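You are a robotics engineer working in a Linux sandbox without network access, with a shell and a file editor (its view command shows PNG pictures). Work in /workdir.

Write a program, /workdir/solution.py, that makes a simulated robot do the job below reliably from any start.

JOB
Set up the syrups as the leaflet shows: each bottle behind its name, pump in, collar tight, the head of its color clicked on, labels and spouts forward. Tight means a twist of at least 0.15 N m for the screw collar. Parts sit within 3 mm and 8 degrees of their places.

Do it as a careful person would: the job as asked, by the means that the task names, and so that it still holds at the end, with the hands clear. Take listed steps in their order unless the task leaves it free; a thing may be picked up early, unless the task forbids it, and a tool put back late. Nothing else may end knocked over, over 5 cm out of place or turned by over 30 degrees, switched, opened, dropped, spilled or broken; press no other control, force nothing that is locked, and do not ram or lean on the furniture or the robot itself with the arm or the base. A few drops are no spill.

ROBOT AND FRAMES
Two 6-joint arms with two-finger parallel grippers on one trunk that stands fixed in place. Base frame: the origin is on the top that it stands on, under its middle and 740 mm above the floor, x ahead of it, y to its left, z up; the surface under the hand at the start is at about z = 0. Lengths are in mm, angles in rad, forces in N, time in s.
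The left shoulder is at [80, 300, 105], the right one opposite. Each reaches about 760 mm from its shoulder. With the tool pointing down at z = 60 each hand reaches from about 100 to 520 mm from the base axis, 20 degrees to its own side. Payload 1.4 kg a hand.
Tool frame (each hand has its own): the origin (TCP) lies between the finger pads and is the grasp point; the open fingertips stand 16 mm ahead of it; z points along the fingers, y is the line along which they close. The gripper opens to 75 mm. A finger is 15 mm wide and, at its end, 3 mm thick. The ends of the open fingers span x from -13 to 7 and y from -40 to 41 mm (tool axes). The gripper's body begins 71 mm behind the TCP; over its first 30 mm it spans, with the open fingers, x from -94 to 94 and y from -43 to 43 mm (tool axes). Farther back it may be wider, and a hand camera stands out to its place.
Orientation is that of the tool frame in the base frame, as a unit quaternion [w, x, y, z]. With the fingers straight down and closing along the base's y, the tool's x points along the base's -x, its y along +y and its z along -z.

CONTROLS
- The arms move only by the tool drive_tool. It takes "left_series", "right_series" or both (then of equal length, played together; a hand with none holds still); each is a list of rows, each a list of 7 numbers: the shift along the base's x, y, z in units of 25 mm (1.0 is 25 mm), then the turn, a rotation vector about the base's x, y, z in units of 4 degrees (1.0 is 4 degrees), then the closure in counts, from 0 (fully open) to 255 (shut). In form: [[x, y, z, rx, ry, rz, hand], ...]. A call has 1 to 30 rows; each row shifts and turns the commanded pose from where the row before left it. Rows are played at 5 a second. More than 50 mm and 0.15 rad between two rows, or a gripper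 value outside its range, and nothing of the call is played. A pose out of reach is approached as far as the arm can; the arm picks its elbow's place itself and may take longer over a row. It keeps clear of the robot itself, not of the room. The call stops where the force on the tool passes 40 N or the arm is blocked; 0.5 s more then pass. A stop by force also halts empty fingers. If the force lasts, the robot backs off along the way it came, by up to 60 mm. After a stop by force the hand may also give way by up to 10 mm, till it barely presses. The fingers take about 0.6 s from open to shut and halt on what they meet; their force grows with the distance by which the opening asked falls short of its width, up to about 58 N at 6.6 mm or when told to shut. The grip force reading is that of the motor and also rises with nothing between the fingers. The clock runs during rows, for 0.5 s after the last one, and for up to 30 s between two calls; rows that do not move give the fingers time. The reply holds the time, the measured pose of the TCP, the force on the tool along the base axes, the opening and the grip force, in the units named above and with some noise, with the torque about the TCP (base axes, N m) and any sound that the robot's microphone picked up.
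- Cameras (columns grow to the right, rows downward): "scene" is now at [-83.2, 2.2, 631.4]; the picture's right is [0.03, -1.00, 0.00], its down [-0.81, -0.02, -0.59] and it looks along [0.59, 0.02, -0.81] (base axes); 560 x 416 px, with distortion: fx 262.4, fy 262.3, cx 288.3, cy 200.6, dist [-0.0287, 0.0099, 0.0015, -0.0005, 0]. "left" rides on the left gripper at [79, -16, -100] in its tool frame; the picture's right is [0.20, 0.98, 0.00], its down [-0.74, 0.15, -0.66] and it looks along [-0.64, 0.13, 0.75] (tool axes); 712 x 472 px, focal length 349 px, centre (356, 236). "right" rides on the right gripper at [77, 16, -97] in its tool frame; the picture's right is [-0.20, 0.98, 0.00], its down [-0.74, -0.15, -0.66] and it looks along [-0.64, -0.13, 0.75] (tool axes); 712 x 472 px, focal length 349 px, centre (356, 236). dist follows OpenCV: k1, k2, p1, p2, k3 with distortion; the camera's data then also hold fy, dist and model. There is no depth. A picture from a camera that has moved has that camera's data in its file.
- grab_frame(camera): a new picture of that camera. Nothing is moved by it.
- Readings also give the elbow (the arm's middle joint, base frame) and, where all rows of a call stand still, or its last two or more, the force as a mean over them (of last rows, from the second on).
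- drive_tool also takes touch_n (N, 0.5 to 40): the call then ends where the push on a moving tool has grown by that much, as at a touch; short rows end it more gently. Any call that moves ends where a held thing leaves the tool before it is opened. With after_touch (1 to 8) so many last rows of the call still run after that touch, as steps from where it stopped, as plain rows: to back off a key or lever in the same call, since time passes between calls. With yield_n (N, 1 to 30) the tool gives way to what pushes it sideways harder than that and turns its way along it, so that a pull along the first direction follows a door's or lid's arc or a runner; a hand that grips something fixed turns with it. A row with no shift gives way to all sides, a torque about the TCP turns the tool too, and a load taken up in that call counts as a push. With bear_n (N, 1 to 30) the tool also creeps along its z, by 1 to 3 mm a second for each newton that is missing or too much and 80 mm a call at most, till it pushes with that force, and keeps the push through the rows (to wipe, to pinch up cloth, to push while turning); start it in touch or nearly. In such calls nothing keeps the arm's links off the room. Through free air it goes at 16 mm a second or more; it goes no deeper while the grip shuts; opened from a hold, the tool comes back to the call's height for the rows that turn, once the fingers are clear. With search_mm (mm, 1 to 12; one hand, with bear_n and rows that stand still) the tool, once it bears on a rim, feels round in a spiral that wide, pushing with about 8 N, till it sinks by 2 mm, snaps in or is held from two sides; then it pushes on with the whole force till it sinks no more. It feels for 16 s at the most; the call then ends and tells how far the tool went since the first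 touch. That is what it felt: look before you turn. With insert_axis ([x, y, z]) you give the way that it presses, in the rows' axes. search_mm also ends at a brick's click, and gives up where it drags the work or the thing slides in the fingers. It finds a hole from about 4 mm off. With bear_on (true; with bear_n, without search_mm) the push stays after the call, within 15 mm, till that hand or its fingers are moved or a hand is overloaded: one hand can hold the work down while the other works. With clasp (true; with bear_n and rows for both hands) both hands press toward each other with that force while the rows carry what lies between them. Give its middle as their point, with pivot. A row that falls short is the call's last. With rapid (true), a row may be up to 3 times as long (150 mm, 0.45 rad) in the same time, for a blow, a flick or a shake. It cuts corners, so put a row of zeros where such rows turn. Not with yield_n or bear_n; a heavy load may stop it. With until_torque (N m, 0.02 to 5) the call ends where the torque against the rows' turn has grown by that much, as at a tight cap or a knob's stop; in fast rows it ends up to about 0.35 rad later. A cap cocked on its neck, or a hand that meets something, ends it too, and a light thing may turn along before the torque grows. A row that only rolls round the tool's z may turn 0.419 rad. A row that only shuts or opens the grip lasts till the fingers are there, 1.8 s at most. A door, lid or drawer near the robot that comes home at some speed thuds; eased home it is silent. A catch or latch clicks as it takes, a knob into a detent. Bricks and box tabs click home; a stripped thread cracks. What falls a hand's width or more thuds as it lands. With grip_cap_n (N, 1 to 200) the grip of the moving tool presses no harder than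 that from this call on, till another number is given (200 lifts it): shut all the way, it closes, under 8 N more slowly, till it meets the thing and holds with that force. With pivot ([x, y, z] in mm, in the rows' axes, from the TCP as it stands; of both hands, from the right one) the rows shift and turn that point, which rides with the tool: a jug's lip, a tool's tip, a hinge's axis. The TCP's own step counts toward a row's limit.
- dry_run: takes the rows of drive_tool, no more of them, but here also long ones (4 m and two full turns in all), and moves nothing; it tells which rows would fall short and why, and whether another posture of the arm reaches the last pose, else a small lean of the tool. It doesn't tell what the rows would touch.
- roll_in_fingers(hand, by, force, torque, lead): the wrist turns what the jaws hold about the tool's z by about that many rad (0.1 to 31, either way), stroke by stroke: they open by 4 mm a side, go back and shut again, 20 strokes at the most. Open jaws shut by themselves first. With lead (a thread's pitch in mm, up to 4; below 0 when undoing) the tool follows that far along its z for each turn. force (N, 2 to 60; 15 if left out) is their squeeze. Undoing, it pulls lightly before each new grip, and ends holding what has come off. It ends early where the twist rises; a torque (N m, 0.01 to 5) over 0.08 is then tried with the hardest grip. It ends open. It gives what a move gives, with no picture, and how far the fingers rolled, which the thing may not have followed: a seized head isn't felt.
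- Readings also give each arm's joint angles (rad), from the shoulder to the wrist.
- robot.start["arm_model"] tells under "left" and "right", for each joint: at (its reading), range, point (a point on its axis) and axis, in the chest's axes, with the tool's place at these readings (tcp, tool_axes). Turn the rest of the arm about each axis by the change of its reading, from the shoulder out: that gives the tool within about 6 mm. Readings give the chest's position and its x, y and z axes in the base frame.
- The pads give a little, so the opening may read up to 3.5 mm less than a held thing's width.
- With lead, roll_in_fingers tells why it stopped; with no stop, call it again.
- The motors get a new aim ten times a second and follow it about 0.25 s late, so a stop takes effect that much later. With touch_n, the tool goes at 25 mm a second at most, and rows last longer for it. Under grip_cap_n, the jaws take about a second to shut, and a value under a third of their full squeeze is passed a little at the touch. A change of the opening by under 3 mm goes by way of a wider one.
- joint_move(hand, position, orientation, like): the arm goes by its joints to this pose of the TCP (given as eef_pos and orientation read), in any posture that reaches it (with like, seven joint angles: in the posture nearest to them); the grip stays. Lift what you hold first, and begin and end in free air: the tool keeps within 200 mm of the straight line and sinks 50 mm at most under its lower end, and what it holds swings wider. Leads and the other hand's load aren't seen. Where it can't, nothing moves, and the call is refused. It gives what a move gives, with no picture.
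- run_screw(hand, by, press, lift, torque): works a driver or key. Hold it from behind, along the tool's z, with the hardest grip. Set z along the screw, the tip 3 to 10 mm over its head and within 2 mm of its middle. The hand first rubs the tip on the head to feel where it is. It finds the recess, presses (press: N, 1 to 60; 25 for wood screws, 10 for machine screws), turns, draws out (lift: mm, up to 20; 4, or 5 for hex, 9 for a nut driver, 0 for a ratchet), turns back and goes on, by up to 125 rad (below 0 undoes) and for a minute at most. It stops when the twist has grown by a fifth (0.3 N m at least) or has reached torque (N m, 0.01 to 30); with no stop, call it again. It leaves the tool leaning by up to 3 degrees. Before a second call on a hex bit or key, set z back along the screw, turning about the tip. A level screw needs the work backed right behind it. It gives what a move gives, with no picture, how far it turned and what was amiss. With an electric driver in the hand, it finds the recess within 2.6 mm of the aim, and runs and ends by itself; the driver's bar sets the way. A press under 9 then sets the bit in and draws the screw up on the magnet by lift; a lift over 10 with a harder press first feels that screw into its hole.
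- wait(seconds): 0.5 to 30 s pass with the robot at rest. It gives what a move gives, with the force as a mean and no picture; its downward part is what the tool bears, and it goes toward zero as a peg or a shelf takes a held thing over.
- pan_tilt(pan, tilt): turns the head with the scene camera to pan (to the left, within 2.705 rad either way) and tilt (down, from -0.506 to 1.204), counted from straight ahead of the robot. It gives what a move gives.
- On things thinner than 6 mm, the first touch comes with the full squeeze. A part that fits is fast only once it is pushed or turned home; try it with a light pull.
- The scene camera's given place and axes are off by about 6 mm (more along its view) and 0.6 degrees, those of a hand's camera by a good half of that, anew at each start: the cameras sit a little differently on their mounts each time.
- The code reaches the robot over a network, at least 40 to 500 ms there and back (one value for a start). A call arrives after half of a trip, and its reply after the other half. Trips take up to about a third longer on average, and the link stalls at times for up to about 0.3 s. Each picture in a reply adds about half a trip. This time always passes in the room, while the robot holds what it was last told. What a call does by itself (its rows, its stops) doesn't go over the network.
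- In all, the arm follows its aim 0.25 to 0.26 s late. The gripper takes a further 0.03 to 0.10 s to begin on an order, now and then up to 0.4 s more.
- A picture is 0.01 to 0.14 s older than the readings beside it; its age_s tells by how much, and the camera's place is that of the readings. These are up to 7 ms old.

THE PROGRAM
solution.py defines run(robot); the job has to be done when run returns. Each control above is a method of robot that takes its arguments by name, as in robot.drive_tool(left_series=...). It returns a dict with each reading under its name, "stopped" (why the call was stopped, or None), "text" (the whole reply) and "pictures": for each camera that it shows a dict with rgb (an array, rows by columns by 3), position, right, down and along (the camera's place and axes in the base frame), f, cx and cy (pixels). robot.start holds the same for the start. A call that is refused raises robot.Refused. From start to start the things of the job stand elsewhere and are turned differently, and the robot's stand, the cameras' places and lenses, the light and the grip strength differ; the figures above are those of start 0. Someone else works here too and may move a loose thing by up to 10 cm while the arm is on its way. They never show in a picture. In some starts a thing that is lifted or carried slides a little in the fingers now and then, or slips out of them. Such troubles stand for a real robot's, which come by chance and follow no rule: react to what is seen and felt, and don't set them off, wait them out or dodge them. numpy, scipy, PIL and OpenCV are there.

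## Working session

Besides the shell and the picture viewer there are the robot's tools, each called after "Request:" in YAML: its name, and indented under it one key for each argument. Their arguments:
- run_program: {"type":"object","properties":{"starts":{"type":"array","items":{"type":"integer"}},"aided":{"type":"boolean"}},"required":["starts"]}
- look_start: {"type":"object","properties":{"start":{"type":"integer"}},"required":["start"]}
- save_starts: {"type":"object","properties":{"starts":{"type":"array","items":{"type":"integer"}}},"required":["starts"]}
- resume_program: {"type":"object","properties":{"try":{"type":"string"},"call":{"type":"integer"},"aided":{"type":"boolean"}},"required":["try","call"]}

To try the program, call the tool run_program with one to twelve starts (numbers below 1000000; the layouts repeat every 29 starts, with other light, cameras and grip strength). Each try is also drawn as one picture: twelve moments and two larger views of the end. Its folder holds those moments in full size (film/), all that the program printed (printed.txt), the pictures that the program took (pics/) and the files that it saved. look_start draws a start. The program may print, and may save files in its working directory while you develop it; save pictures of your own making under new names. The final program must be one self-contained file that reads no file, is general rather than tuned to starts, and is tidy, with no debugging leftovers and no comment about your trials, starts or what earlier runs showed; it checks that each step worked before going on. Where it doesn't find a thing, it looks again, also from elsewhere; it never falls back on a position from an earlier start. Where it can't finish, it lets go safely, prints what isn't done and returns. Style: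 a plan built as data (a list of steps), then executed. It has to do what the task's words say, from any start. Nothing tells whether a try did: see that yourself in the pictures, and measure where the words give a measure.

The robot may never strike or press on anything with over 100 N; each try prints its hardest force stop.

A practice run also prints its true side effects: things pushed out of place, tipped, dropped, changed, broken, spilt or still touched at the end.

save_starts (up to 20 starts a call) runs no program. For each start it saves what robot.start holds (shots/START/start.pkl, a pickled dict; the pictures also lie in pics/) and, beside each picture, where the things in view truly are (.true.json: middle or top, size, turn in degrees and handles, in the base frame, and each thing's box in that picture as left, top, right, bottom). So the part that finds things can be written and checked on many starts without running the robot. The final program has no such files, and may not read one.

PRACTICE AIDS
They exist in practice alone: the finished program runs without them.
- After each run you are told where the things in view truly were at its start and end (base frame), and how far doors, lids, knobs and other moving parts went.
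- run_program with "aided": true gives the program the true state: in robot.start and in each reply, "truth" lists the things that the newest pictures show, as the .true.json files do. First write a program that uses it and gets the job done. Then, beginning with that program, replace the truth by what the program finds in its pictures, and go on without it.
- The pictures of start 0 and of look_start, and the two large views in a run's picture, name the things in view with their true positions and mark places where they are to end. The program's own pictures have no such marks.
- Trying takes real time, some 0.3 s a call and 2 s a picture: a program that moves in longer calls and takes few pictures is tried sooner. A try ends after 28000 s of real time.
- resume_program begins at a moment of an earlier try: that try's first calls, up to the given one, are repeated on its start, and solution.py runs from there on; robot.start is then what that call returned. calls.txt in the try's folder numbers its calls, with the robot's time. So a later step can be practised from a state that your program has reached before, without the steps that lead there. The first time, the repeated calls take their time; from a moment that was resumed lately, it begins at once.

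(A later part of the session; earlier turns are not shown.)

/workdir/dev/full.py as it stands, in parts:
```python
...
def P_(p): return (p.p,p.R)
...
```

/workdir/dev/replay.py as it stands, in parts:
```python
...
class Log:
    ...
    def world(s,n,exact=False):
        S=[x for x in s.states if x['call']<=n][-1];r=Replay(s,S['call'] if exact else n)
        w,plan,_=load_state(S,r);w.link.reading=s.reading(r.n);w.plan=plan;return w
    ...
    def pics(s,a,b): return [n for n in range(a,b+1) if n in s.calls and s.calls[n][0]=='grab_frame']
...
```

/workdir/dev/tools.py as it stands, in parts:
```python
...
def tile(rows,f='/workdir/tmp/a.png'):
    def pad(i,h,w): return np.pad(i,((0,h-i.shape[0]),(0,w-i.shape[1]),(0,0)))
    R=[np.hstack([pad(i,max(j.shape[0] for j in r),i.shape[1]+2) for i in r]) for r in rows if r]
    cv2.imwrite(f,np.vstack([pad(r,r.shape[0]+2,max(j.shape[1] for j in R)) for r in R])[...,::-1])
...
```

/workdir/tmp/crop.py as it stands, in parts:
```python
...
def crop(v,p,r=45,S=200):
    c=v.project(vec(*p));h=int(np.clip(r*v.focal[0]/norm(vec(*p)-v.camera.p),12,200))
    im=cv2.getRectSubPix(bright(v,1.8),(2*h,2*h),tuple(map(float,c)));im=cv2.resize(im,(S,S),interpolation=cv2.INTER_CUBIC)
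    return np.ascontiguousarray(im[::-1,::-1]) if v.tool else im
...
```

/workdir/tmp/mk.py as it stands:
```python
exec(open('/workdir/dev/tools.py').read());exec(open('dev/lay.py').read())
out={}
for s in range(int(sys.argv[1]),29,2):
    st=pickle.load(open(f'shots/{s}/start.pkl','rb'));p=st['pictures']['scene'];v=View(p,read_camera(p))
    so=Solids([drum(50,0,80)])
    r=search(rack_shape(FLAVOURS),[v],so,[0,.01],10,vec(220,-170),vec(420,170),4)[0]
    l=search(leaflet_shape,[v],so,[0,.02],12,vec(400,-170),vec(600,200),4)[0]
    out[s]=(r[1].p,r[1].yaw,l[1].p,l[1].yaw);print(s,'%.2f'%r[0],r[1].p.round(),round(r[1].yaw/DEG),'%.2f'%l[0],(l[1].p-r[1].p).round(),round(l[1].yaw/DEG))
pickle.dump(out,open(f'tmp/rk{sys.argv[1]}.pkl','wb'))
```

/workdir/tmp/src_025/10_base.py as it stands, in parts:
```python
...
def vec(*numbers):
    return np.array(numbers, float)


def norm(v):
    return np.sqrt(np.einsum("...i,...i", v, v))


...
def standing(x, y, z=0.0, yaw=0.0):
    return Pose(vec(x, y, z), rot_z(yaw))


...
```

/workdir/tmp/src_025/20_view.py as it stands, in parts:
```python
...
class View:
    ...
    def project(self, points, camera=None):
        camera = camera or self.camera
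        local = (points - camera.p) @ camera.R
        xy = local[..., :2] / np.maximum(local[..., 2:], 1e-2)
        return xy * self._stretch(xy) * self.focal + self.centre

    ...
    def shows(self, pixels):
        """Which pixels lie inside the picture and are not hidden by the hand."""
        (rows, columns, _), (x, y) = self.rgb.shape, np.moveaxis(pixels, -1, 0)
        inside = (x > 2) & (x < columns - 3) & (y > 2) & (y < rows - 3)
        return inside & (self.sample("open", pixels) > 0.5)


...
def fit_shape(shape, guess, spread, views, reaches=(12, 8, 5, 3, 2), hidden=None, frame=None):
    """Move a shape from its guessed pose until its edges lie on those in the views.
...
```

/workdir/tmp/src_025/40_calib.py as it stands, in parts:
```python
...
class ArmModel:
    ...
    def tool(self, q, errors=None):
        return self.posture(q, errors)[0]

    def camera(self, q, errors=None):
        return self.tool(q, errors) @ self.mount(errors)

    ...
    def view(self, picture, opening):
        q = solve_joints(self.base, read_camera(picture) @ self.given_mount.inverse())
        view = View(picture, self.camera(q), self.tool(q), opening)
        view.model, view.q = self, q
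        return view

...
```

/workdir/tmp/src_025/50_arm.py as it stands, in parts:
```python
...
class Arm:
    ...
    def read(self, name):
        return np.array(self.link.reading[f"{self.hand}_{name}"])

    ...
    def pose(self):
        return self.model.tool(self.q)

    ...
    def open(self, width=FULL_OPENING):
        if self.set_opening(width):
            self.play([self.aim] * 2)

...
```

```bash
cd /workdir; cat src/20_view.py; cat src/45_space.py
```

```text
# ---------------------------------------------------------------- pictures

HUES = {"lemon": 85, "raspberry": -8, "mint": 143, "lavender": -68}
LEAST_COLOUR = {"lemon": (0.55, 1.0), "raspberry": (0.5, 0.85),
                "mint": (0.42, 0.7), "lavender": (0.3, 0.55)}

# A finger's corners: x and z in the tool frame, y outward from its inner face.
FINGER_PIECES = (
    [(6, 0, 16), (-7, 0, 16), (6, 3, 16), (-13, 0, 7), (6, 0, -9), (-27, 0, -9), (6, 7, -9)],
    [(6, 0, -9), (-27, 1, -9), (6, 7, -9), (-75, 3, -62), (6, 3, -62), (6, 24, -50), (6, 25, -66)],
)
PALM_CORNERS = [(x, y, z) for x in (6, -88) for y in (-52, 52) for z in (-62, -90)]


class View:
    """A picture with the camera's pose, and what the camera's own hand hides in it."""

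    def __init__(self, picture, camera, tool=None, opening=0.0):
        self.rgb = picture["rgb"]
        self.focal = vec(picture["f"], picture.get("fy", picture["f"]))
        self.centre = vec(picture["cx"], picture["cy"]) - 0.5
        self.radial = np.asarray(picture.get("dist", (0, 0)), float)[:2]
        self.camera, self.tool, self.opening = camera, tool, opening
        self.arms = np.zeros((0, 4))    # spheres of the arms that may stand in the way
        self._maps = {}

    def _stretch(self, xy):
        if not self.radial.any():
            return 1.0
        r2 = np.minimum(norm(xy)[..., None] ** 2, 4.0)
        return 1 + self.radial[0] * r2 + self.radial[1] * r2 ** 2

    def project(self, points, camera=None):
        camera = camera or self.camera
        local = (points - camera.p) @ camera.R
        xy = local[..., :2] / np.maximum(local[..., 2:], 1e-2)
        return xy * self._stretch(xy) * self.focal + self.centre

    def rays(self, pixels):
        seen = xy = (np.asarray(pixels, float) - self.centre) / self.focal
        for _ in range(4):
            xy = seen / self._stretch(xy)
        return unit(np.concatenate([xy, np.ones_like(xy[..., :1])], -1) @ self.camera.R.T)

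    def silhouette(self, pieces):
        """A mask of convex pieces, each given by its corners in the base frame."""
        mask = np.zeros(self.rgb.shape[:2], np.uint8)
        for corners in pieces:
            if ((corners - self.camera.p) @ self.camera.R[:, 2]).min() > 5:
                pixels = np.clip(self.project(corners), -5000, 5000).round().astype(np.int32)
                cv2.fillConvexPoly(mask, cv2.convexHull(pixels), 1)
        return mask

    def map(self, name):
        """A picture made from this one, packed into whole numbers: 255 times its values."""
        if name not in self._maps:
            for each, values in self._make_maps(name):
                self._maps[each] = (255 * values + 0.5).astype(np.uint16 if each == "smooth" else np.uint8)
        return self._maps[name]

    def _make_maps(self, name):
        if name == "open":
            pieces = [(np.array(piece) + (0, self.opening / 2, 0)) * (1, side, 1)
                      for piece in FINGER_PIECES for side in (1, -1)] + [PALM_CORNERS]
            hand = self.silhouette([self.tool(piece) for piece in pieces if self.tool])
            yield name, 1 - cv2.dilate(hand, np.ones((5, 5), np.uint8))
            return
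        smooth = cv2.GaussianBlur(self.rgb.astype(np.float32), (0, 0), 0.7)
        yield "smooth", smooth
        red, green, blue = cv2.split(smooth)
        value = np.maximum(np.maximum(red, green), blue)
        yield "dark", ramp(value / np.percentile(value[::4, ::4], 90), 0.55, 0.3)
        warm, fresh = np.log((red + 4) / (green + 4)) - 0.19, np.log((green + 4) / (blue + 4)) - 0.22
        strength, hue = np.hypot(warm, fresh), np.arctan2(fresh, warm)
        for flavour in HUES:
            off = abs(hue - HUES[flavour] * DEG)
            yield flavour, ramp(strength, *LEAST_COLOUR[flavour]) * ramp(off, 32 * DEG, 20 * DEG)

    def sample(self, name, pixels):
        if name == "colour":
            return np.max([self.sample(flavour, pixels) for flavour in HUES], 0)
        pixels = np.asarray(pixels, np.float32)
        flat = np.clip(pixels.reshape(-1, 2), -10, 5000)
        grid = np.resize(flat, (len(flat) // 1000 + 1, 1000, 2))
        values = cv2.remap(self.map(name), grid, None, cv2.INTER_LINEAR)
        values = values.reshape((-1,) + values.shape[2:])[:len(flat)]
        return values.reshape(pixels.shape[:-1] + values.shape[1:]) * np.float32(1 / 255)

    def shows(self, pixels):
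        """Which pixels lie inside the picture and are not hidden by the hand."""
        (rows, columns, _), (x, y) = self.rgb.shape, np.moveaxis(pixels, -1, 0)
        inside = (x > 2) & (x < columns - 3) & (y > 2) & (y < rows - 3)
        return inside & (self.sample("open", pixels) > 0.5)


# ------------------------------------------------------------ edge fitting

@dataclass
class Edge:
    """Points along an expected edge, with its direction and the way out of the surface.

    look names the map in which the inner side stands out, or is "any" or "ridge".
    With " on syrup" after it, the outer side may have much the same colour."""
    points: np.ndarray
    along: np.ndarray
    outward: np.ndarray
    look: str


def line_edge(start, end, outward, look, count=8):
    start, span, ones = vec(*start), np.subtract(end, start), np.ones((count, 1))
    steps = np.arange(0.5, count)[:, None] / count
    return Edge(start + steps * span, ones * span / norm(span), ones * outward, look)


def arc_edge(radius, z, first, last, look, outward=None, count=14):
    """An arc about the z axis; the way out is away from the axis unless it is given."""
    angles = first + np.arange(0.5, count) / count * (last - first)
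    radial = np.array([np.cos(angles), np.sin(angles), 0 * angles]).T
    out = radial if outward is None else np.ones((count, 1)) * outward
    return Edge(radius * radial + z * UP, radial[:, [1, 0, 2]] * (-1, 1, 1), out, look)


def facing(eye, radius):
    """The range of angles over which a cylinder about the z axis faces the eye."""
    half = np.arccos(min(radius / max(np.hypot(eye[0], eye[1]), 1e-6), 0.99))
    return bearing(eye) - half, bearing(eye) + half


def side_edges(eye, radius, low, high, look, count=8, top_radius=None):
    return [line_edge(radius * toward(a) + low * UP, (top_radius or radius) * toward(a) + high * UP,
                      toward(a), look, count) for a in facing(eye, radius)]


def end_edge(eye, radius, z, sign, look, count=14):
    """The outline of a cylinder's top (sign 1) or bottom (sign -1)."""
    first, last = facing(eye, radius)
    if (eye[2] - z) * sign > 0:
        first, last = last, first + 2 * np.pi
    return arc_edge(radius, z, first, last, look, sign * UP, count)


def placed(edges, pose):
    return [Edge(pose(e.points), e.along @ pose.R.T, e.outward @ pose.R.T, e.look) for e in edges]


def joined_shape(things, frame):
    """One rigid shape of several things, in a given frame."""
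    parts = [(thing.shape, frame.inverse() @ thing.pose) for thing in things]
    return lambda eye: [e for shape, pose in parts for e in placed(shape(pose.inverse()(eye)), pose)]


def shape_pixels(view, shape, pose, camera=None):
    eye = pose.inverse()((camera or view.camera).p)
    return view.project(pose(np.vstack([e.points for e in shape(eye)])), camera)


def drawn_edges(view, shape, pose):
    """A shape's edge points, their pixels, the way out across the edge in the picture, their looks."""
    edges = shape(pose.inverse()(view.camera.p))
    points, along, outward = (np.vstack([getattr(e, k) for e in edges])
                              for k in ("points", "along", "outward"))
    pixels, ahead, outside = view.project(pose([points, points + 0.1 * along, points + 0.1 * unit(outward)]))
    across = unit(ahead - pixels)[:, ::-1] * (1, -1)
    across *= np.where((across * (outside - pixels)).sum(1) < 0, -1, 1)[:, None]
    return pose(points), pixels, across, np.concatenate([[e.look] * len(e.points) for e in edges])


def match_edges(view, shape, pose, reach, hidden=None):
    """Search across each expected edge point for the picture's edge.

    Gives the pixels found, the directions searched, how clear each find is (0 to 1),
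    and which points were in sight."""
    points, pixels, across, looks = drawn_edges(view, shape, pose)
    offsets = np.arange(-reach - 3, reach + 3.1, 0.5)
    track = pixels[:, None] + offsets[:, None] * across[:, None]
    colour = view.sample("smooth", track)
    shown = view.shows(track)

    def ahead(values, steps):
        return np.roll(values, -steps, 1)

    change = norm(ahead(colour, 1) - ahead(colour, -1))
    gate = np.ones_like(change)
    for look in set(looks) - {"any"}:
        rows = looks == look
        if look == "ridge":
            grey = colour[rows].mean(2)
            change[rows] = np.maximum(2 * grey - ahead(grey, 4) - ahead(grey, -4), 0)
            gate[rows] = ramp(grey - np.maximum(ahead(grey, 5), ahead(grey, -5)), 0, 4)
        else:
            like = view.sample(look.split()[0], track[rows])
            gate[rows] = ahead(like, -5) * (1 - (0.5 if "syrup" in look else 0.85) * ahead(like, 5))
    clear = gate * change / np.sqrt(colour.mean(2) + 20) * ahead(shown, 3) * ahead(shown, -3)
    peak = (change >= ahead(change, 1)) & (change > ahead(change, -1)) & (abs(offsets) <= reach)
    score = np.sqrt(clear) * peak * np.exp(-0.7 * (offsets / reach) ** 2)
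    rows, best = np.arange(len(points)), np.clip(score.argmax(1), 1, len(offsets) - 2)
    before, at, after = (change[rows, best + k] for k in (-1, 0, 1))
    fine = np.clip(0.25 * (after - before) / np.maximum(2 * at - before - after, 1e-6), -0.3, 0.3)
    in_sight = shown[:, len(offsets) // 2]
    if hidden is not None:
        in_sight = in_sight & ~hidden(view, points)
    weight = ramp(clear[rows, best], 0.15, 0.7) * peak[rows, best] * in_sight
    return pixels + (offsets[best] + fine)[:, None] * across, across, weight, in_sight


@dataclass
class Fit:
    pose: Pose
    support: float      # the share of the edge points in sight that met an edge
    worth: float        # their number, each weighed by how clearly and closely it did


def fit_shape(shape, guess, spread, views, reaches=(12, 8, 5, 3, 2), hidden=None, frame=None):
    """Move a shape from its guessed pose until its edges lie on those in the views.

    spread: how far the guess may be off along the frame's axes (mm) and about them (degrees).
    Blur may swell or shrink an outline, so that is fitted as well."""
    spread = vec(*spread) * vec(1, 1, 1, DEG, DEG, DEG)
    free = np.eye(6)[spread > 0] * spread
    frame = frame or Pose(guess.p)
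    inner = frame.inverse() @ guess

    def pose(x):
        return frame @ Pose(np.zeros(3)).nudged(x[:-1] @ free) @ inner

    def misses(x):
        pixels = np.vstack([shape_pixels(v, shape, pose(x)) for v in views])
        return ((pixels - found) * across).sum(1) + 0.6 * x[-1]

    x = np.zeros(len(free) + 1)
    for reach in reaches:
        found, across, weight, in_sight = (np.concatenate(part) for part in zip(
            *[match_edges(v, shape, pose(x), reach, hidden) for v in views]))
        miss = misses(x)
        slope = np.array([(misses(x + 1e-3 * e) - miss) / 1e-3 for e in np.eye(len(x))]).T
        for scale in np.geomspace(reach, max(0.15 * reach, 0.6), 5):
            w = weight / (1 + (miss / scale) ** 2) ** 2
            step = -np.linalg.solve(slope.T * w @ slope + np.eye(len(x)), slope.T @ (w * miss) + x)
            x, miss = x + step, miss + slope @ step
    met = int(((abs(miss) < 1.5) & (weight > 0.1)).sum())
    return Fit(pose(x), met / max(in_sight.sum(), 1), (weight / (1 + miss ** 2)).sum())


def edge_evidence(view, shape, pose, slack, hidden, shifts=np.zeros((1, 3)), hasty=False):
    """For each shift of a shape: how many of its points have an edge within slack mm,
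    and how many are in sight, as shares of all its points."""
    points, _, across, looks = drawn_edges(view, shape, pose)
    keep = np.flatnonzero(looks != "ridge")
    keep = keep[::len(keep) // 24] if hasty else keep
    points, looks = points[keep], looks[keep]
    width = np.maximum(slack * view.focal[0] / norm(points - view.camera.p), 2.0)
    step = (across[keep] * width[:, None])[:, None]
    pixels = view.project(points[:, None] + shifts)
    seen = view.shows(pixels - step) & view.shows(pixels + step)
    if seen.any():
        seen &= ~(hidden(view, points.mean(0) + shifts) if len(shifts) > 1 else hidden(view, points)[:, None])
    evidence = np.zeros(seen.shape)
    for look in set(looks[seen.any(1)]):
        at, out = pixels[looks == look], step[looks == look]
        if look == "any":
            along = out[..., ::-1] * (1, -1)
            inner, outer, before, after = view.sample("smooth", [at - out, at + out, at - along, at + along])
            contrast = (norm(outer - inner) - 1.5 * norm(after - before)) / np.sqrt(inner.mean(2) + 20)
            evidence[looks == look] = ramp(contrast, 0.3, 1.5)
        else:
            inner, outer = view.sample(look.split()[0], [at - out, at + out])
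            evidence[looks == look] = np.maximum(inner - outer * (0.2 if "syrup" in look else 1), 0)
    return (evidence * seen).mean(0), seen.mean(0)


# ------------------------------------------------------------------ solids

@dataclass(frozen=True)
class Block:
    """A prism about its middle: half its sizes, and the radius of its upright edges."""
    pose: Pose
    half: np.ndarray
    rounding: float = 0.0

    def placed(self, pose):
        return Block(pose @ self.pose, self.half, self.rounding)


def box(x, y, z):
    low, high = np.array([x, y, z], float).T
    return Block(Pose((low + high) / 2), (high - low) / 2)


def drum(radius, low, high, x=0.0, y=0.0):
    return Block(Pose(vec(x, y, (low + high) / 2)), vec(radius, radius, (high - low) / 2), radius)


def outline_spheres(blocks):
    """Small spheres (x, y, z, radius) spread over the blocks' sides."""
    ring = np.array([toward(a) for a in np.arange(6) * np.pi / 3])
    points = np.vstack([block.pose(ring * block.half + z * UP) for block in blocks
                        for z in np.linspace(-1, 1, int(block.half[2] / 11) + 2) * block.half[2]])
    return np.column_stack([points, np.full(len(points), 2.0)])


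class Solids:
    """Blocks, packed for many questions at once."""

    def __init__(self, blocks):
        self.middles = np.array([b.pose.p for b in blocks], np.float32)
        self.axes = np.array([b.pose.R.T for b in blocks], np.float32)
        self.halves = np.array([b.half for b in blocks], np.float32).T[..., None]
        self.roundings = np.array([b.rounding for b in blocks], np.float32)[:, None]

    def _local(self, points):
        """The points in each block's frame, by axis, block and point."""
        return np.moveaxis(self.axes @ (np.asarray(points, np.float32).T - self.middles[..., None]), 1, 0)

    def distance(self, points):
        """From each point to the nearest solid; below zero inside."""
        x, y, z = abs(self._local(points)) - self.halves

        def outside(a, b):
            return np.sqrt(np.maximum(a, 0) ** 2 + np.maximum(b, 0) ** 2) + np.minimum(np.maximum(a, b), 0)

        return outside(outside(x + self.roundings, y + self.roundings) - self.roundings, z).min(0)

    def hide(self, view, points):
        """Which points lie in a block or behind a block or an arm, as a view shows them."""
        eye = view.camera.p
        start = self._local(eye[None])
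        ray = self._local(points) - start
        ray[abs(ray) < 1e-4] = 1e-4
        middle, half = -start / ray, self.halves / abs(ray)
        enter, leave = np.maximum((middle - half).max(0), 0), np.minimum((middle + half).min(0), 1)
        closest = np.clip(-(start[:2] * ray[:2]).sum(0) / (ray[:2] ** 2).sum(0), enter, leave)
        in_drum = ((start[:2] + closest * ray[:2]) ** 2).sum(0) < self.roundings ** 2
        hidden = ((enter < leave) & (in_drum | (self.roundings == 0))).any(0)
        ray, centres = points - eye, view.arms[:, :3] - eye
        along, lengths = centres @ ray.T, norm(ray) ** 2
        closest = np.clip(along / lengths, 0, 1)
        apart = norm(centres)[:, None] ** 2 - 2 * closest * along + closest ** 2 * lengths
        return hidden | (apart < (view.arms[:, 3:] + 2) ** 2).any(0)


def sphere_distance(points, spheres):
    return (cdist(points, spheres[:, :3]) - spheres[:, 3]).min(1)


# Spheres (x, y, z, radius) in the tool frame; a finger's y counts from its inner face.
FINGER_SPHERES = np.array([
    (3, 1.5, 13, 3), (-4, 1.5, 13, 3), (2, 2, 4, 4), (-9, 2, 4, 4),
    (1, 3, -6, 5), (-9, 3, -6, 5), (-19, 2, -6, 5), (-1, 5, -18, 7), (-14, 4, -18, 7), (-28, 3, -18, 7),
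    (-3, 9, -33, 10), (-20, 7, -33, 10), (-38, 5, -33, 10),
    (-6, 13, -52, 14), (-30, 12, -52, 14), (-55, 10, -52, 14), (-74, 10, -63, 13)])
PALM_SPHERES = np.array([(x, y, -74, 16) for x in (-7, -31, -55, -79) for y in (-35, -12, 12, 35)]
                        + [(-44, 0, z, 35) for z in (-105, -135, -170)]
                        + [(0, 0, -122, 15), (28, 0, -119, 15), (56, 0, -114, 19)], float)
FINGERTIPS = 8          # the first spheres of a body, which may come close to the table
UPPER_ARM_SPHERES = 5   # its last ones


def body_spheres(model, q, opening):
    """The true pose of the tool, and spheres that hold the whole arm."""
    tool, (_, shoulder, elbow, wrist, hand, _), axes = chain(np.zeros(3), q + model.errors[:6])
    finger = FINGER_SPHERES + (0, opening / 2, 0, 0)
    on_tool = np.vstack([np.stack([finger, finger * (1, -1, 1, 1)], 1).reshape(-1, 4), PALM_SPHERES,
                         np.r_[model.mount()((0, 0, -12)), 22]])
    rise = elbow + FOREARM_RISE * unit(np.cross(wrist - elbow, axes[2]))
    links = ([(hand - 52 * axes[4], 40), (wrist, 46), ((wrist + hand) / 2 - 38 * axes[4], 42)]
             + [(wrist + t * (rise - wrist), 38 + 8 * t) for t in (0.2, 0.4, 0.6, 0.8, 0.95)] + [(elbow, 62)]
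             + [(shoulder + t * (elbow - shoulder), 42) for t in (0, 0.2, 0.4, 0.6, 0.8)])
    foot = model.foot()
    centres = foot(np.vstack([tool(on_tool[:, :3]), [centre for centre, _ in links]]))
    return foot @ tool, np.column_stack([centres, np.r_[on_tool[:, 3], [r for _, r in links]]])


HAND_SPHERES = 2 * len(FINGER_SPHERES) + len(PALM_SPHERES) + 1
JOINT_TRAVEL = vec(420, 420, 380, 240, 190, 110)    # about how far a joint moves the hand, mm a radian
FLIGHT_MARGIN = 20.0
# How far the robot's own control keeps the other arm from each sphere of a body.
# Anything may come close to the camera and the upper arm.
ARM_BERTHS = np.r_[np.zeros(HAND_SPHERES - 7), 10, 20, 25, [np.nan] * 4, [25] * 3, [33] * 5, 40, [np.nan] * 5]


def arm_gaps(body, others):
    """The clearance of each sphere of an arm from the other one; either may be given in several postures."""
    berths = np.nan_to_num(np.maximum(np.resize(ARM_BERTHS, (len(body), 1)), np.resize(ARM_BERTHS, len(others))))
    return (cdist(body[:, :3], others[:, :3]) - others[:, 3] - berths).min(1) - body[:, 3]


def joint_distance(q, other):
    return norm((q - other) * JOINT_TRAVEL)


def leaned_to_reach(model, pose, room=4 * DEG):
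    """The pose with its fingers leaned away from the shoulder just enough to be in reach."""
    axis = unit(np.cross(pose.p - model.base, UP))
    for lean in np.arange(0, 75, 4) * DEG:
        leaned = pose.nudged(np.r_[0, 0, 0, lean * axis])
        if joint_room(model.motors_for(leaned)) > room:
            return leaned
    return None


class Space:
    """The room that an arm has among solids and the other arm's spheres.

    load: the blocks that it holds, in its tool frame."""

    def __init__(self, model, solids, others, opening, load=(), most_lean=np.pi):
        self.model, self.solids, self.others, self.opening = model, solids, others, opening
        self.load = outline_spheres(load) if load else np.zeros((0, 4))
        self.load_up = load[0].pose.R[:, 2] if load else UP
        self.most_lean = most_lean
        # The farther a part lies from the fingers, the less well its place is known.
        self.berths = np.repeat([0, 3, 8, 6, 0], [2 * len(FINGER_SPHERES), len(PALM_SPHERES), 1, 11, len(self.load)])

    def gaps(self, q):
        """The clearance of each sphere of the arm and its load, and then from each snag."""
        tool, body = body_spheres(self.model, q, self.opening)
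        load, upper_arm = np.c_[tool(self.load[:, :3]), self.load[:, 3]], body[-UPPER_ARM_SPHERES:]
        moving = np.r_[:len(body) - UPPER_ARM_SPHERES, -2, -1]
        spheres, carried = np.vstack([body[moving], load]), np.r_[-len(load):HAND_SPHERES]
        gaps = self.solids.distance(spheres[:, :3]) - self.berths
        gaps[FINGERTIPS:] = np.minimum(gaps, spheres[:, 2])[FINGERTIPS:]
        gaps[carried] = np.minimum(gaps[carried], sphere_distance(spheres[carried, :3], upper_arm))
        apart = np.r_[arm_gaps(body, self.others)[moving], sphere_distance(load[:, :3], self.others)]
        upset = (tool.R @ self.load_up)[2] < np.cos(self.most_lean) - 1e-6
        return np.r_[np.minimum(gaps - spheres[:, 3], apart), joint_distance(q, self.model.snags) / 5] - 1e3 * upset

    def strain(self, poses, least_gap=0.0, least_room=3.5 * DEG):
        """A cost that grows as poses near a solid, a joint's end or a snag; infinite where they meet one."""
        room, gaps, snags = np.pi, 1e3, 1e3
        for pose in poses:
            q = self.model.motors_for(pose)
            room = min(room, joint_room(q))
            if room < least_room:
                return np.inf
            gaps, snags = np.minimum(gaps, self.gaps(q)), np.minimum(snags, joint_distance(q, self.model.snags))
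            if gaps.min() < least_gap:
                return np.inf
        return np.sqrt(np.exp(-gaps / 4).sum()) + 2 * np.exp(-room / (5 * DEG)) + 4 * np.exp(-snags / 90).sum()

    def _waypoint(self, start, goal, near, random):
        """A posture to try for a route: round a given one, or above and behind the straight way."""
        size, local = random.choice([0.3, 0.6, 1.2]), random.random() < 0.5
        if local and self.most_lean == np.pi:
            q = near + size * random.normal(0, 110, 6) / JOINT_TRAVEL
            return q if joint_room(q) > 3 * DEG else None
        share = np.clip(random.uniform(-0.3, 1.3), 0, 1)
        pose = self.model.tool(near if local else start + share * (goal - start))
        back = unit((self.model.base - pose.p) * (1, 1, 0)) * random.uniform(-20, 150)
        shift = back + np.r_[random.normal(0, 45, 2), random.uniform(-30, 190)]
        pose = leaned_to_reach(self.model, pose.nudged(size * np.r_[shift, 0, 0, random.normal(0, 0.4)]), 3 * DEG)
        return None if pose is None else self.model.motors_for(pose)

    def route(self, start, goal, effort):
        """Closely spaced joint angles from start to goal that keep clear of everything; or None.

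        A tree of free paths grows from each end until the two meet, effort times at the most."""
        ends = [(q, self.gaps(q) - 1.5) for q in (start, goal)]

        def advance(a, b):
            """The points of a straight way up to the first hindrance, and whether there was none."""
            points, done, slack, length = [], 0.0, 0.0, joint_distance(a, b)
            while done < length:
                done = min(done + 14 + 0.6 * slack, length)
                q = a + (b - a) * done / length
                needed = np.min([gaps + 0.006 * margin * joint_distance(q, end) for end, gaps in ends], 0)
                slack = (self.gaps(q) - np.minimum(needed, margin)).min()
                if slack < 0:
                    return points, False
                points.append(q)
            return points, True

        def grow(tree, target):
            path = tree[joint_distance(np.array([path[-1] for path in tree]), target).argmin()]
            points, arrived = advance(path[-1], target)
            tree += [path + points[:count] for count in range(len(points), 0, -2)]
            return path + points, arrived

        random, trees = np.random.default_rng(0), ([[start]], [[goal]])
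        for count in range(effort):
            margin, side = np.interp(count, (150, 600), (FLIGHT_MARGIN, 9)), count % 2
            near = trees[side][random.integers(len(trees[side]))][-1]
            target = self._waypoint(start, goal, near, random) if count else start
            if target is not None:
                mine = grow(trees[side], target)[0]
                theirs, met = grow(trees[1 - side], mine[-1])
                if met:
                    break
        else:
            return None
        path = (mine + theirs[::-1])[::1 - 2 * side]
        for _ in range(40 * bool(count)):
            first, last = np.sort(random.integers(len(path), size=2))
            points, arrived = advance(path[first], path[last])
            if arrived:
                path[first + 1:last + 1] = points
        return np.vstack([np.linspace(a, b, int(joint_distance(a, b) / 14) + 2)[1:] for a, b in zip(path, path[1:])])
```

```bash
cd /workdir; cat dev/replay.py | head -90; cat dev/extra.py | head -80; cat tmp/crop.py; cat dev/full.py | head -120; cat dev/mk.py; cat dev/tools.py | head -60; ls runs | tail -30
```

```text
exec(open('/workdir/dev/tools.py').read());exec(open('/workdir/dev/full.py').read())
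class Log:
    "calls numbered as in calls.txt"
    def __init__(s,run):
        L=load(run);s.start=L[0][2];s.states=[r for n,k,r in L if n=='state'];C=[e for e in L[1:] if e[0]!='state']
        first=[i for i,e in enumerate(L) if e[0]=='state'];s.off=s.states[0]['call']-(first[0]-1) if first else 0
        s.calls={i+1+s.off:e for i,e in enumerate(C)}
    def reading(s,n): return next(s.calls[i][2] for i in range(n,0,-1) if 'clock' in s.calls[i][2])
    def world(s,n,exact=False):
        S=[x for x in s.states if x['call']<=n][-1];r=Replay(s,S['call'] if exact else n)
        w,plan,_=load_state(S,r);w.link.reading=s.reading(r.n);w.plan=plan;return w
    def view(s,w,n):
        w.link.robot.n=n-1;w.link.reading=s.reading(n);c=s.calls[n][1]['camera']
        v=w.overview() if c=='scene' else w.look(w.arms[c=='right']);v.truth=s.calls[n][2].get('truth');v.n=n;v.cam=c;return v
    def pics(s,a,b): return [n for n in range(a,b+1) if n in s.calls and s.calls[n][0]=='grab_frame']
    def show(s,a,b):
        w=s.world(a)
        for n in range(a,b+1):
            c,k,r=s.calls[n]
            if c!='drive_tool': print(n,c,k);continue
            h='left' if 'left_series' in k else 'right';rows=np.array(k[h+'_series']);w.link.reading=r;A=w.arms[h=='right']
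            print(n,h[0],len(rows),(rows[:,:3].sum(0)*25).round(1),int(rows[-1,6]),'->',A.pose.p.round(1),desc(A.pose).split(']')[1],'w',A.opening,'F',A.read('force'),'q',(A.q/DEG).round(1),r['stopped'] or '',*re.findall('heard.*',r['text']))
class Replay:
    class Refused(Exception): pass
    def __init__(s,log,n): s.log=log;s.n=n;s.truths=[]
    def __getattr__(s,name):
        def f(**k):
            s.n+=1;c,kk,r=s.log.calls[s.n]
            if c!=name or k.get('camera')!=kk.get('camera'): raise RuntimeError(f'diverged at {s.n}: {name} vs {c}')
            if c=='grab_frame' and r.get('truth'): s.truths=s.truths[-3:]+[r['truth']]
            return fat(r)
        return f

plan0,seat0,run1=make_plan,seat_site,run
def run(robot):
    global make_plan,seat_site
    k=int(abs(robot.start['pictures']['scene']['position'][0])*100)%4
    fl=FLAVOURS[k];off=(25,-12,-30,14)[k]*DEG
    def seat_site(b,kind): return seat0(b,kind).turned(off*(kind=='head'))
    def drop(w,kind,i,rise):
        t=[t for t in w.every(kind) if t.host is None][i];s=grasp_strains(w,t,t.site);c,a,h=best_transfer(kind,s,s);A=w.arms[a]
        close_on(w,A,t,h,rise);A.shift(rise*UP);A.open(GRIPS[kind].width+7);A.line(backed(A.aim,55),12);A.open(60)
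        w.overview();print('DROP',t,rise,true_(t));w.hunt(t)
    def make_plan(): return [s for s in plan0() if fl in s.text]+[Step(20+j,'drop %s %d'%(kind,i),partial(drop,kind=kind,i=i,rise=r),tries=TRIES-1) for j,(kind,i,r) in enumerate([('head',2,20),('head',1,35),('head',0,50),('collar',1,35),('collar',0,55)])]
    run1(robot)
exec(open('/workdir/dev/replay.py').read())
def crop(v,p,r=45,S=200):
    c=v.project(vec(*p));h=int(np.clip(r*v.focal[0]/norm(vec(*p)-v.camera.p),12,200))
    im=cv2.getRectSubPix(bright(v,1.8),(2*h,2*h),tuple(map(float,c)));im=cv2.resize(im,(S,S),interpolation=cv2.INTER_CUBIC)
    return np.ascontiguousarray(im[::-1,::-1]) if v.tool else im
if __name__=='__main__':
    L=Log('025_start120');w=L.world(616);rows=[[crop(L.view(w,n),(376,-110,10),32) for n in L.pics(610,624)[1:]]+[crop(L.view(w,n),(258,-235,10),32) for n in (599,601)]];L.show(606,606)
    for run in ('024_start10','024_start18','024_start23','024_start62'):
        L=Log(run);N=max(L.calls);w=L.world(N);P=L.pics(N-130,N);seen={}
        for n in P:
            for t in L.calls[n][2].get('truth') or []:
                if t.get('tilt',0)>20 and t['centre'][2]<20: seen.setdefault((tuple(np.round(t['centre'])),t['tilt'],t['yaw']),[]).append(n);tt=t
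        for k,ns in seen.items():
            V=sorted([L.view(w,n) for n in ns],key=lambda v:norm(v.camera.p-k[0])+1e3*(not v.shows(v.project(vec(*k[0])))));print(run,k,[v.n for v in V[:4]])
            if len(rows[-1])>5: rows.append([])
            rows[-1]+=[crop(v,k[0]) for v in V[:4]]
    print(tt);tile(rows)
import base64,zlib
RESUME=None;T0=time.time();WALL=11000
def P_(p): return (p.p,p.R)
def dump_state(w,plan):
    T=w.things
    return dict(call=SPY.n,start={k:v for k,v in START.items() if k not in('truth','pictures')},pics={c:dict(p,rgb=None) for c,p in START['pictures'].items()},
      arms=[dict(errors=a.model.errors.copy(),load=a.model.load,closure=a.closure,order=P_(a.order),aimed=a.aimed,drag=a.drag) for a in w.arms],
      things=[dict({k:v for k,v in t.__dict__.items() if k not in('shape','host','local')},local=P_(t.local),host=None if t.host is None else (T+w.arms).index(t.host)) for t in T],
      cam=P_(w.head_camera_error),unseen=[(P_(b.pose),b.half) for b in w.unseen],plan=[(s.stage,s.text,s.tries) for s in plan])
def load_state(S,robot):
    st=dict(S['start'],pictures={c:dict(p,rgb=np.zeros((472,712,3),np.uint8)) for c,p in S['pics'].items()});robot.start=st
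    w=World(robot)
    for a,d in zip(w.arms,S['arms']):
        a.model.errors=d['errors'].copy();a.model.load=d['load'];a.closure=d['closure'];a.order=Pose(*d['order']);a.aimed=d['aimed'];a.drag=d['drag']
        w.open_views[a]=a.model.view(st['pictures'][a.hand],75)
    for d in S['things']:
        k,f=d['kind'],d['flavour'];sh=globals()[k+'_shape']
        t=Thing(k,sh(f) if f else sh(d['names']) if k=='rack' else sh,f);t.__dict__.update(d);t.local=Pose(*d['local']);w.things.append(t)
    for t in w.things: t.host=None if t.host is None else (w.things+w.arms)[t.host]
    w.head_camera_error=Pose(*S['cam']);w.unseen=[Block(Pose(*p),h) for p,h in S['unseen']]
    steps={(s.stage,s.text):s for s in make_plan()};plan=[]
    for a,b,c in S['plan']:
        if (a,b) in steps: steps[a,b].tries=c;plan.append(steps[a,b])
    return w,plan,st
def desc(p): return '%s h%.0f t%.0f'%(p.p.round(),wrap(bearing(p.R[:,1])-np.pi/2)/DEG,np.arccos(-p.R[2,2])/DEG)
def G_(a,b): g=a.gap_to(b);return '%s %s'%(g[:3].round(1),(g[3:]/DEG).round(1))
MID={'bottle':(0,0,77.5),'pump':(0,0,85),'collar':(0,0,10),'head':(-14,0,12)}
def true_(t,pose=None):
    pose=pose or t.pose
    if t.kind not in MID: return ''
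    c=pose(MID[t.kind]);C=[u for r in SPY.truths[-2:] for u in r if u['name'].endswith(t.kind)]
    if not C: return ''
    u=min(C,key=lambda u:norm(c-u['centre']))
    return '[err %s tilt %.1f/%.1f yaw %.0f/%.0f]'%((c-u['centre']).round(1),pose.lean/DEG,u.get('tilt',0),pose.yaw/DEG,wrap((u['yaw']+90)*DEG)/DEG)
def instrument():
    g=globals()
    def hook(owner,name):
        def deco(f):
            old=g[name] if owner is None else getattr(owner,name)
            def new(*a,**k): return f(old,*a,**k)
            if owner is None: g[name]=new
            else: setattr(owner,name,new)
        return deco
    def say(*a): print('   ',SPY.n,*a)
    @hook(None,'attempt')
    def _(old,*a):
        t=old(*a)
        if t and not isinstance(t,Failure): traceback.print_exception(t,file=sys.stdout)
        return t
    @hook(World,'hunt')
    def _(old,w,t):
        say('hunt',t,t.pose.p.round());r=old(w,t);say('found',t,t.host and str(t.host),t.pose.p.round(),true_(t));return r
    @hook(None,'confirm')
    def _(old,w,t,v):
        b=t.pose;r=old(w,t,v);say('confirm',t,G_(b,r),true_(t,r));return r
    @hook(None,'close_on')
    def _(old,w,a,t,h,*x):
        say('close_on',t,a.hand,desc(t.pose@h));r=old(w,a,t,h,*x);say('closed',a.opening,G_(t.pose@h,a.pose));return r
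    @hook(None,'measure_hold')
    def _(old,w,a,t,v):
        b=t.pose;r=old(w,a,t,v);say('hold',t,G_(b,t.pose),'pres',[np.round(presence(t.shape,t.pose,[x],w.solids([t])),2).tolist() for x in v],true_(t));return r
    @hook(None,'measure_site')
    def _(old,w,s,v):
        r=old(w,s,v);say('site',G_(s.pose,r),true_(s.host,s.host.pose.shifted(r.p-s.pose.p)));return r
    @hook(None,'lower')
    def _(old,a,t,goal):
        say('lower from',G_(goal,t.pose),a.hand,desc(a.pose));r=old(a,t,goal);say('lowered %.1f'%r,G_(goal,t.pose),'lag',G_(a.aim,a.pose),a.read('force'));return r
    @hook(None,'press_home')
    def _(old,a,tool,s):
        r=old(a,tool,s);say('pressed',r,G_(tool,a.pose),'lag',G_(a.aim,a.pose),a.read('force'));return r
    @hook(None,'swing')
    def _(old,a,*x,**k):
        r=old(a,*x,**k);say('swing',a.hand,desc(a.pose),'w',a.opening,'lag',G_(a.aim,a.pose),a.read('force'),a.read('ft_torque').tolist());return r
    @hook(None,'height_over_seat')
    def _(old,w,p,v):
        r=old(w,p,v);say('over seat',p,round(r,1),true_(p));return r
    @hook(None,'plan_twist')
    def _(old,*x):
        r=old(*x);say('twist plan',r and (r[0].hand,desc(r[1]),round(r[2]/DEG),desc(r[3])));return r
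    @hook(World,'find_front')
    def _(old,w,t,v):
        r=old(w,t,v)
        if t.kind in('head','bottle'): say('front',t,round(t.pose.yaw/DEG,1),'doubt',round(r/DEG),true_(t))
        return r
    @hook(World,'aim_camera')
    def _(old,w,a,marks,s,liked,*r):
        ok=old(w,a,marks,s,liked,*r);c=a.pose@a.model.mount();d=marks.mean(0)-c.p
        say('aim',a.hand,ok,'dist %.0f off %.0f elev %.0f'%(norm(d),abs(wrap(bearing(d)-np.array(liked))).min()/DEG,np.arcsin(-d[2]/norm(d))/DEG));return ok
    @hook(World,'survey')
    def _(old,w):
        r=old(w)
        for t in w.things: say(t,t.pose.p.round(1),round(t.pose.yaw/DEG,1),true_(t))
        return r
    @hook(None,'execute')
    def _(old,w,plan):
        for s in plan:
            def act(w,s=s,do=s.action):
                s.tries-=1;SPY.put(('state',{},dump_state(w,[s]+plan)));s.tries+=1
                print('>>',SPY.n,'t=%.0f cpu=%.0f wall=%.0f'%(w.link.reading['clock'],time.process_time(),time.time()-T0),s.text)
                if time.time()-T0>WALL or abs(T0-BUILT)<20000 and time.time()>BUILT+WALL+1500: raise RuntimeError('wall clock cap')
                return do(w)
            s.action=act
        return old(w,plan)
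run0=run
def run(robot):
    global SPY,START,make_plan
    out=sys.stdout;sys.stdout=open("out.txt","w",buffering=1);np.set_printoptions(suppress=True,linewidth=200,precision=1)
    print('began',round(T0-BUILT));SPY=Spy(robot);START=robot.start;instrument()
    try:
        if RESUME:
            S=pickle.loads(zlib.decompress(base64.b64decode(RESUME)));w,plan,START=load_state(S,SPY);SPY.n=S['call'];w.link.call('wait',seconds=.5)
            w.survey=lambda:None;make_plan=lambda:plan[:STEPS];globals()['World']=lambda r:w
        run0(SPY)
    except Exception: traceback.print_exc(file=sys.stdout);traceback.print_exc(file=out)
    sys.stdout.flush();print(*[l for l in open('out.txt') if l.startswith(('Could','Not','All','The '))][:8],sep='',file=out)
import sys,glob,pickle,base64,zlib
src=''.join(open(f).read() for f in sorted(glob.glob('/workdir/src/*.py')))
if sys.argv[1:]!=['final']:
    src+='\n'+open('/workdir/dev/spy.py').read()+open('/workdir/dev/full.py').read()
    src+='BUILT=%d\n'%__import__('time').time()
    if len(sys.argv)>2:
        exec(open('/workdir/dev/tools.py').read())
        S=[r for n,k,r in load(sys.argv[1]) if n=='state' and r['call']==int(sys.argv[2])][-1]
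        src+='RESUME=%r\nSTEPS=%s\n'%(base64.b64encode(zlib.compress(pickle.dumps(S))),sys.argv[3] if len(sys.argv)>3 else 99)
open('/workdir/solution.py','w').write(src)
import pickle,glob,sys,time,json
for f in sorted(glob.glob('/workdir/src/[1-9]*.py')): exec(compile(open(f).read(),f,'exec'))
np.set_printoptions(precision=2,suppress=True,linewidth=220)
def bright(v,g=1.5): return (255*np.clip(v.rgb*(g/255),0,1)**.8).astype(np.uint8)
def overlay(v,items,S=1,crop=None,g=1.5,mask=False):
    im=bright(v,g)
    if mask: im[cv2.Canny((v.map('open')*255).astype(np.uint8),50,100)>0]=(255,0,0)
    im=cv2.resize(im,None,fx=S,fy=S,interpolation=cv2.INTER_CUBIC);P=[]
    for shape,pose in items:
        px=shape_pixels(v,shape,pose);P.append(px); f,a,w,s=match_edges(v,shape,pose,2)
        for p,ww,ss in zip(px,w,s):
            if abs(p).max()<3000: cv2.circle(im,tuple(((p+.5)*S*8-4).astype(int)),8 if S>1 else 5,(0,255,255) if ww>.1 else (255,0,255) if ss else (90,90,255),-1,cv2.LINE_AA,3)
    if crop:
        c=np.clip(np.median(np.vstack(P),0),crop,np.array(v.rgb.shape[1::-1])-crop); im=im[int((c[1]-crop[1])*S):int((c[1]+crop[1])*S),int((c[0]-crop[0])*S):int((c[0]+crop[0])*S)]
    return np.ascontiguousarray(im[::-1,::-1]) if v.tool is not None else im
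def tile(rows,f='/workdir/tmp/a.png'):
    def pad(i,h,w): return np.pad(i,((0,h-i.shape[0]),(0,w-i.shape[1]),(0,0)))
    R=[np.hstack([pad(i,max(j.shape[0] for j in r),i.shape[1]+2) for i in r]) for r in rows if r]
    cv2.imwrite(f,np.vstack([pad(r,r.shape[0]+2,max(j.shape[1] for j in R)) for r in R])[...,::-1])
def fit_free(make,x0,sig,views,reaches=(8,5,3,2,2),hidden=None):
    "make(x)->(shape,pose)"
    x0=np.array(x0,float);sig=np.array(sig,float);z=np.zeros(len(x0))
    for reach in reaches:
        found,across,weight,ins=(np.concatenate(p) for p in zip(*[match_edges(v,*make(x0+z*sig),reach,hidden) for v in views]))
        f=lambda z:((np.vstack([shape_pixels(v,*make(x0+z*sig)) for v in views])-found)*across).sum(1)
        r=f(z);J=np.array([(f(z+1e-3*e)-r)/1e-3 for e in np.eye(len(z))]).T
        for s in np.geomspace(reach,max(.15*reach,.6),5):
            w=weight/(1+(r/s)**2)**2;d=-np.linalg.solve(J.T*w@J+np.eye(len(z)),J.T@(w*r)+z);z=z+d;r=r+J@d
    print('  support %.2f'%(((abs(r)<1.5)&(weight>.1)).sum()/ins.sum()),'med %.2f'%np.median(abs(r[weight>.1])),end=' ')
    return x0+z*sig
def oldviews(run):
    g={};exec(open('/workdir/dev/cal0.py').read(),g)
    return [View(dict(rgb=v['rgb'],f=349.,cx=356,cy=236),Pose(v['p'],v['R']),Pose(v['tp'],v['tR']),v['r'][v['h']+'_gripper_width']) for v in g['calviews'](run)]
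def cal0():
    L,E,P=pickle.load(open('/workdir/tmp/cal0.pkl','rb'))
    V=[]
    for d in L:
        v=View(dict(rgb=d['rgb'],f=349.,cx=356,cy=236),Pose(*d['cam']),Pose(*d['tool']),d['w']);v.h=d['h'];V.append(v)
    return V,E,P
def load(run):
    d=sorted(glob.glob(f'/workdir/runs/{run}'))or sorted(glob.glob(f'/workdir/runs/{run}*'))
    f=open(d[-1]+'/log.pk','rb');L=[]
    while True:
        try: L.append(pickle.load(f))
        except EOFError: return L
def fat(r):
    r=dict(r)
    if r.get('pictures'): r['pictures']={c:dict(p,rgb=cv2.imdecode(p['rgb'],1)) for c,p in r['pictures'].items()}
    return r
def alltruth(L):
    T=[]
    for n,k,r in L[::-1]:
        for t in (r.get('truth')or[]):
            if not any(u['name']==t['name'] and np.allclose(u['centre'],t['centre'],atol=2) for u in T): T.append(t)
    return T
def survey(run):
    L=load(run);st=fat(L[0][2]);M={h:ArmModel(st,h) for h in('left','right')};V=[];S=[]
    for n,k,r in L:
        if 'clock' in r: last=r
        if n=='grab_frame':
022_start51
022_start56
023_start31
023_start34
023_start35
023_start37
023_start40
023_start45
023_start46
023_start49
023_start53
023_start62
023_start70
023_start85
024_start10
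024_start18
024_start23
024_start62
025_start116
025_start117
025_start118
025_start120
025_start126
025_start129
025_start130
025_start133
025_start134
025_start139
025_start141
025_start144
```

```bash
cd /workdir; cat > tmp/c2.py <<'E'
exec(open('/workdir/tmp/crop.py').read().split("if __name__")[0])
L=Log('025_start120');w=L.world(616)
P=L.pics(606,640);print(P)
rows=[[crop(L.view(w,n),(376,-110,10),32,230) for n in (613,614,620,623) if n in P]+[crop(L.view(w,n),(258,-235,10),32,230) for n in (599,601)]]
L=Log('023_start46');N=max(L.calls);seen={}
for n in L.pics(1,N):
    for t in L.calls[n][2].get('truth') or []:
        if t.get('tilt',0)>50 and t['centre'][2]<30: seen.setdefault((t['name'],tuple(np.round(t['centre'])),t['tilt'],t['yaw']),[]).append(n);tt=t
print({k:(v[:12],len(v)) for k,v in seen.items()},tt)
k=list(seen)[0];w=L.world(seen[k][0]);V=sorted([L.view(w,n) for n in seen[k][:40]],key=lambda v:norm(v.camera.p-k[1])+1e3*(not v.shows(v.project(vec(*k[1])))))
print([v.n for v in V[:8]])
rows.append([crop(v,k[1],110,345) for v in V[:3]+[L.view(w,seen[k][0])]])
tile(rows)
E
rm -f tmp/a.png; python tmp/c2.py 2>&1 | head -20
```

```text
[610, 614, 615, 616, 617, 620, 623, 633, 636, 637, 639, 640]
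{('syrup pump', (np.float64(206.0), np.float64(-82.0), np.float64(10.0)), 85, 9.0): ([406, 410, 411, 412, 413, 415, 416, 417, 420, 422, 424, 426], 142), ('syrup pump', (np.float64(208.0), np.float64(-78.0), np.float64(10.0)), 85, 10.0): ([1074, 1076], 2), ('syrup pump', (np.float64(241.0), np.float64(-66.0), np.float64(10.0)), 85, 173.0): ([1080, 1083, 1087, 1116, 1117, 1121, 1123, 1125, 1126, 1129, 1131, 1133], 12)} {'name': 'syrup pump', 'centre': [241.0, -66.0, 10.0], 'size': [26.0, 26.0, 170.0], 'yaw': 173.0, 'tilt': 85, 'foot_top_z': [-15.0, 34.0]}
[410, 415, 416, 411, 457, 436, 470, 464]
```

View /workdir/tmp/a.png

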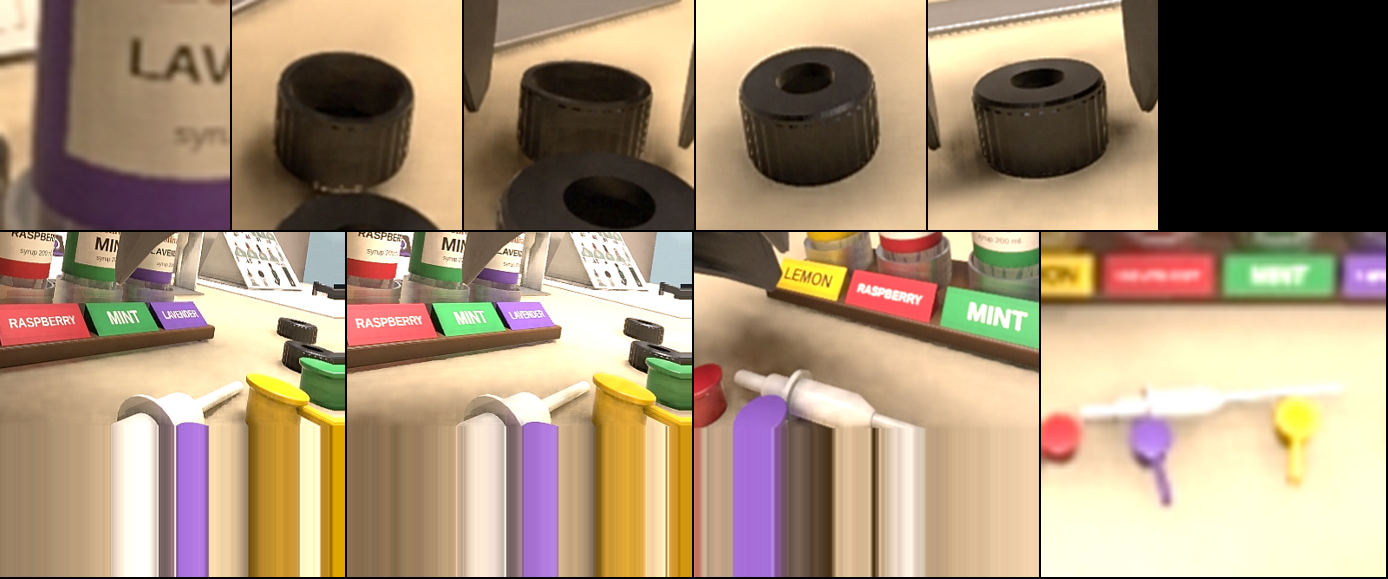

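```bash
cd /workdir; grep -h "confirm collar" runs/025_start120/out.txt | head -50 | cut -c1-80 | awk '{printf "%s ",$1}'; echo; cat > tmp/c3.py <<'E'
exec(open('/workdir/tmp/crop.py').read().split("if __name__")[0])
import os
D=[]
for d in sorted(glob.glob('/workdir/runs/025_start*')):
    run=os.path.basename(d);L=Log(run);ns=[int(l.split()[0]) for l in open(d+'/out.txt') if ' confirm collar' in l][:40]
    for n in ns:
        w=L.world(n);v=L.view(w,n)
        if v.tool.p[2]>110: continue
        z=v.tool.R[:,2];g=v.tool.p+z*(22-v.tool.p[2])/z[2]
        f=fit_shape(collar_shape,standing(*g[:2]),(4,4,1,0,0,0),[v],(20,14,9,6,4,3,2))
        if f.support>.6:
            v._maps={};D.append((run,n,v.__dict__|dict(camera=P_(v.camera),tool=P_(v.tool)),f.pose.p))
pickle.dump(D,open('/workdir/tmp/collars.pk','wb'));print(len(D))
E
time python tmp/c3.py 2>&1 | head
```

```text
556 559 599 601 620 623 737 739 847 850 958 961 1066 1068 1180 1182 1294 1296 1407 1410 1525 1528 1638 1641 1753 1756 1871 1875 1996 1999 2125 2127 2323 2326 
122
real	0m10.387s
user	0m8.593s
sys	0m1.789s
```

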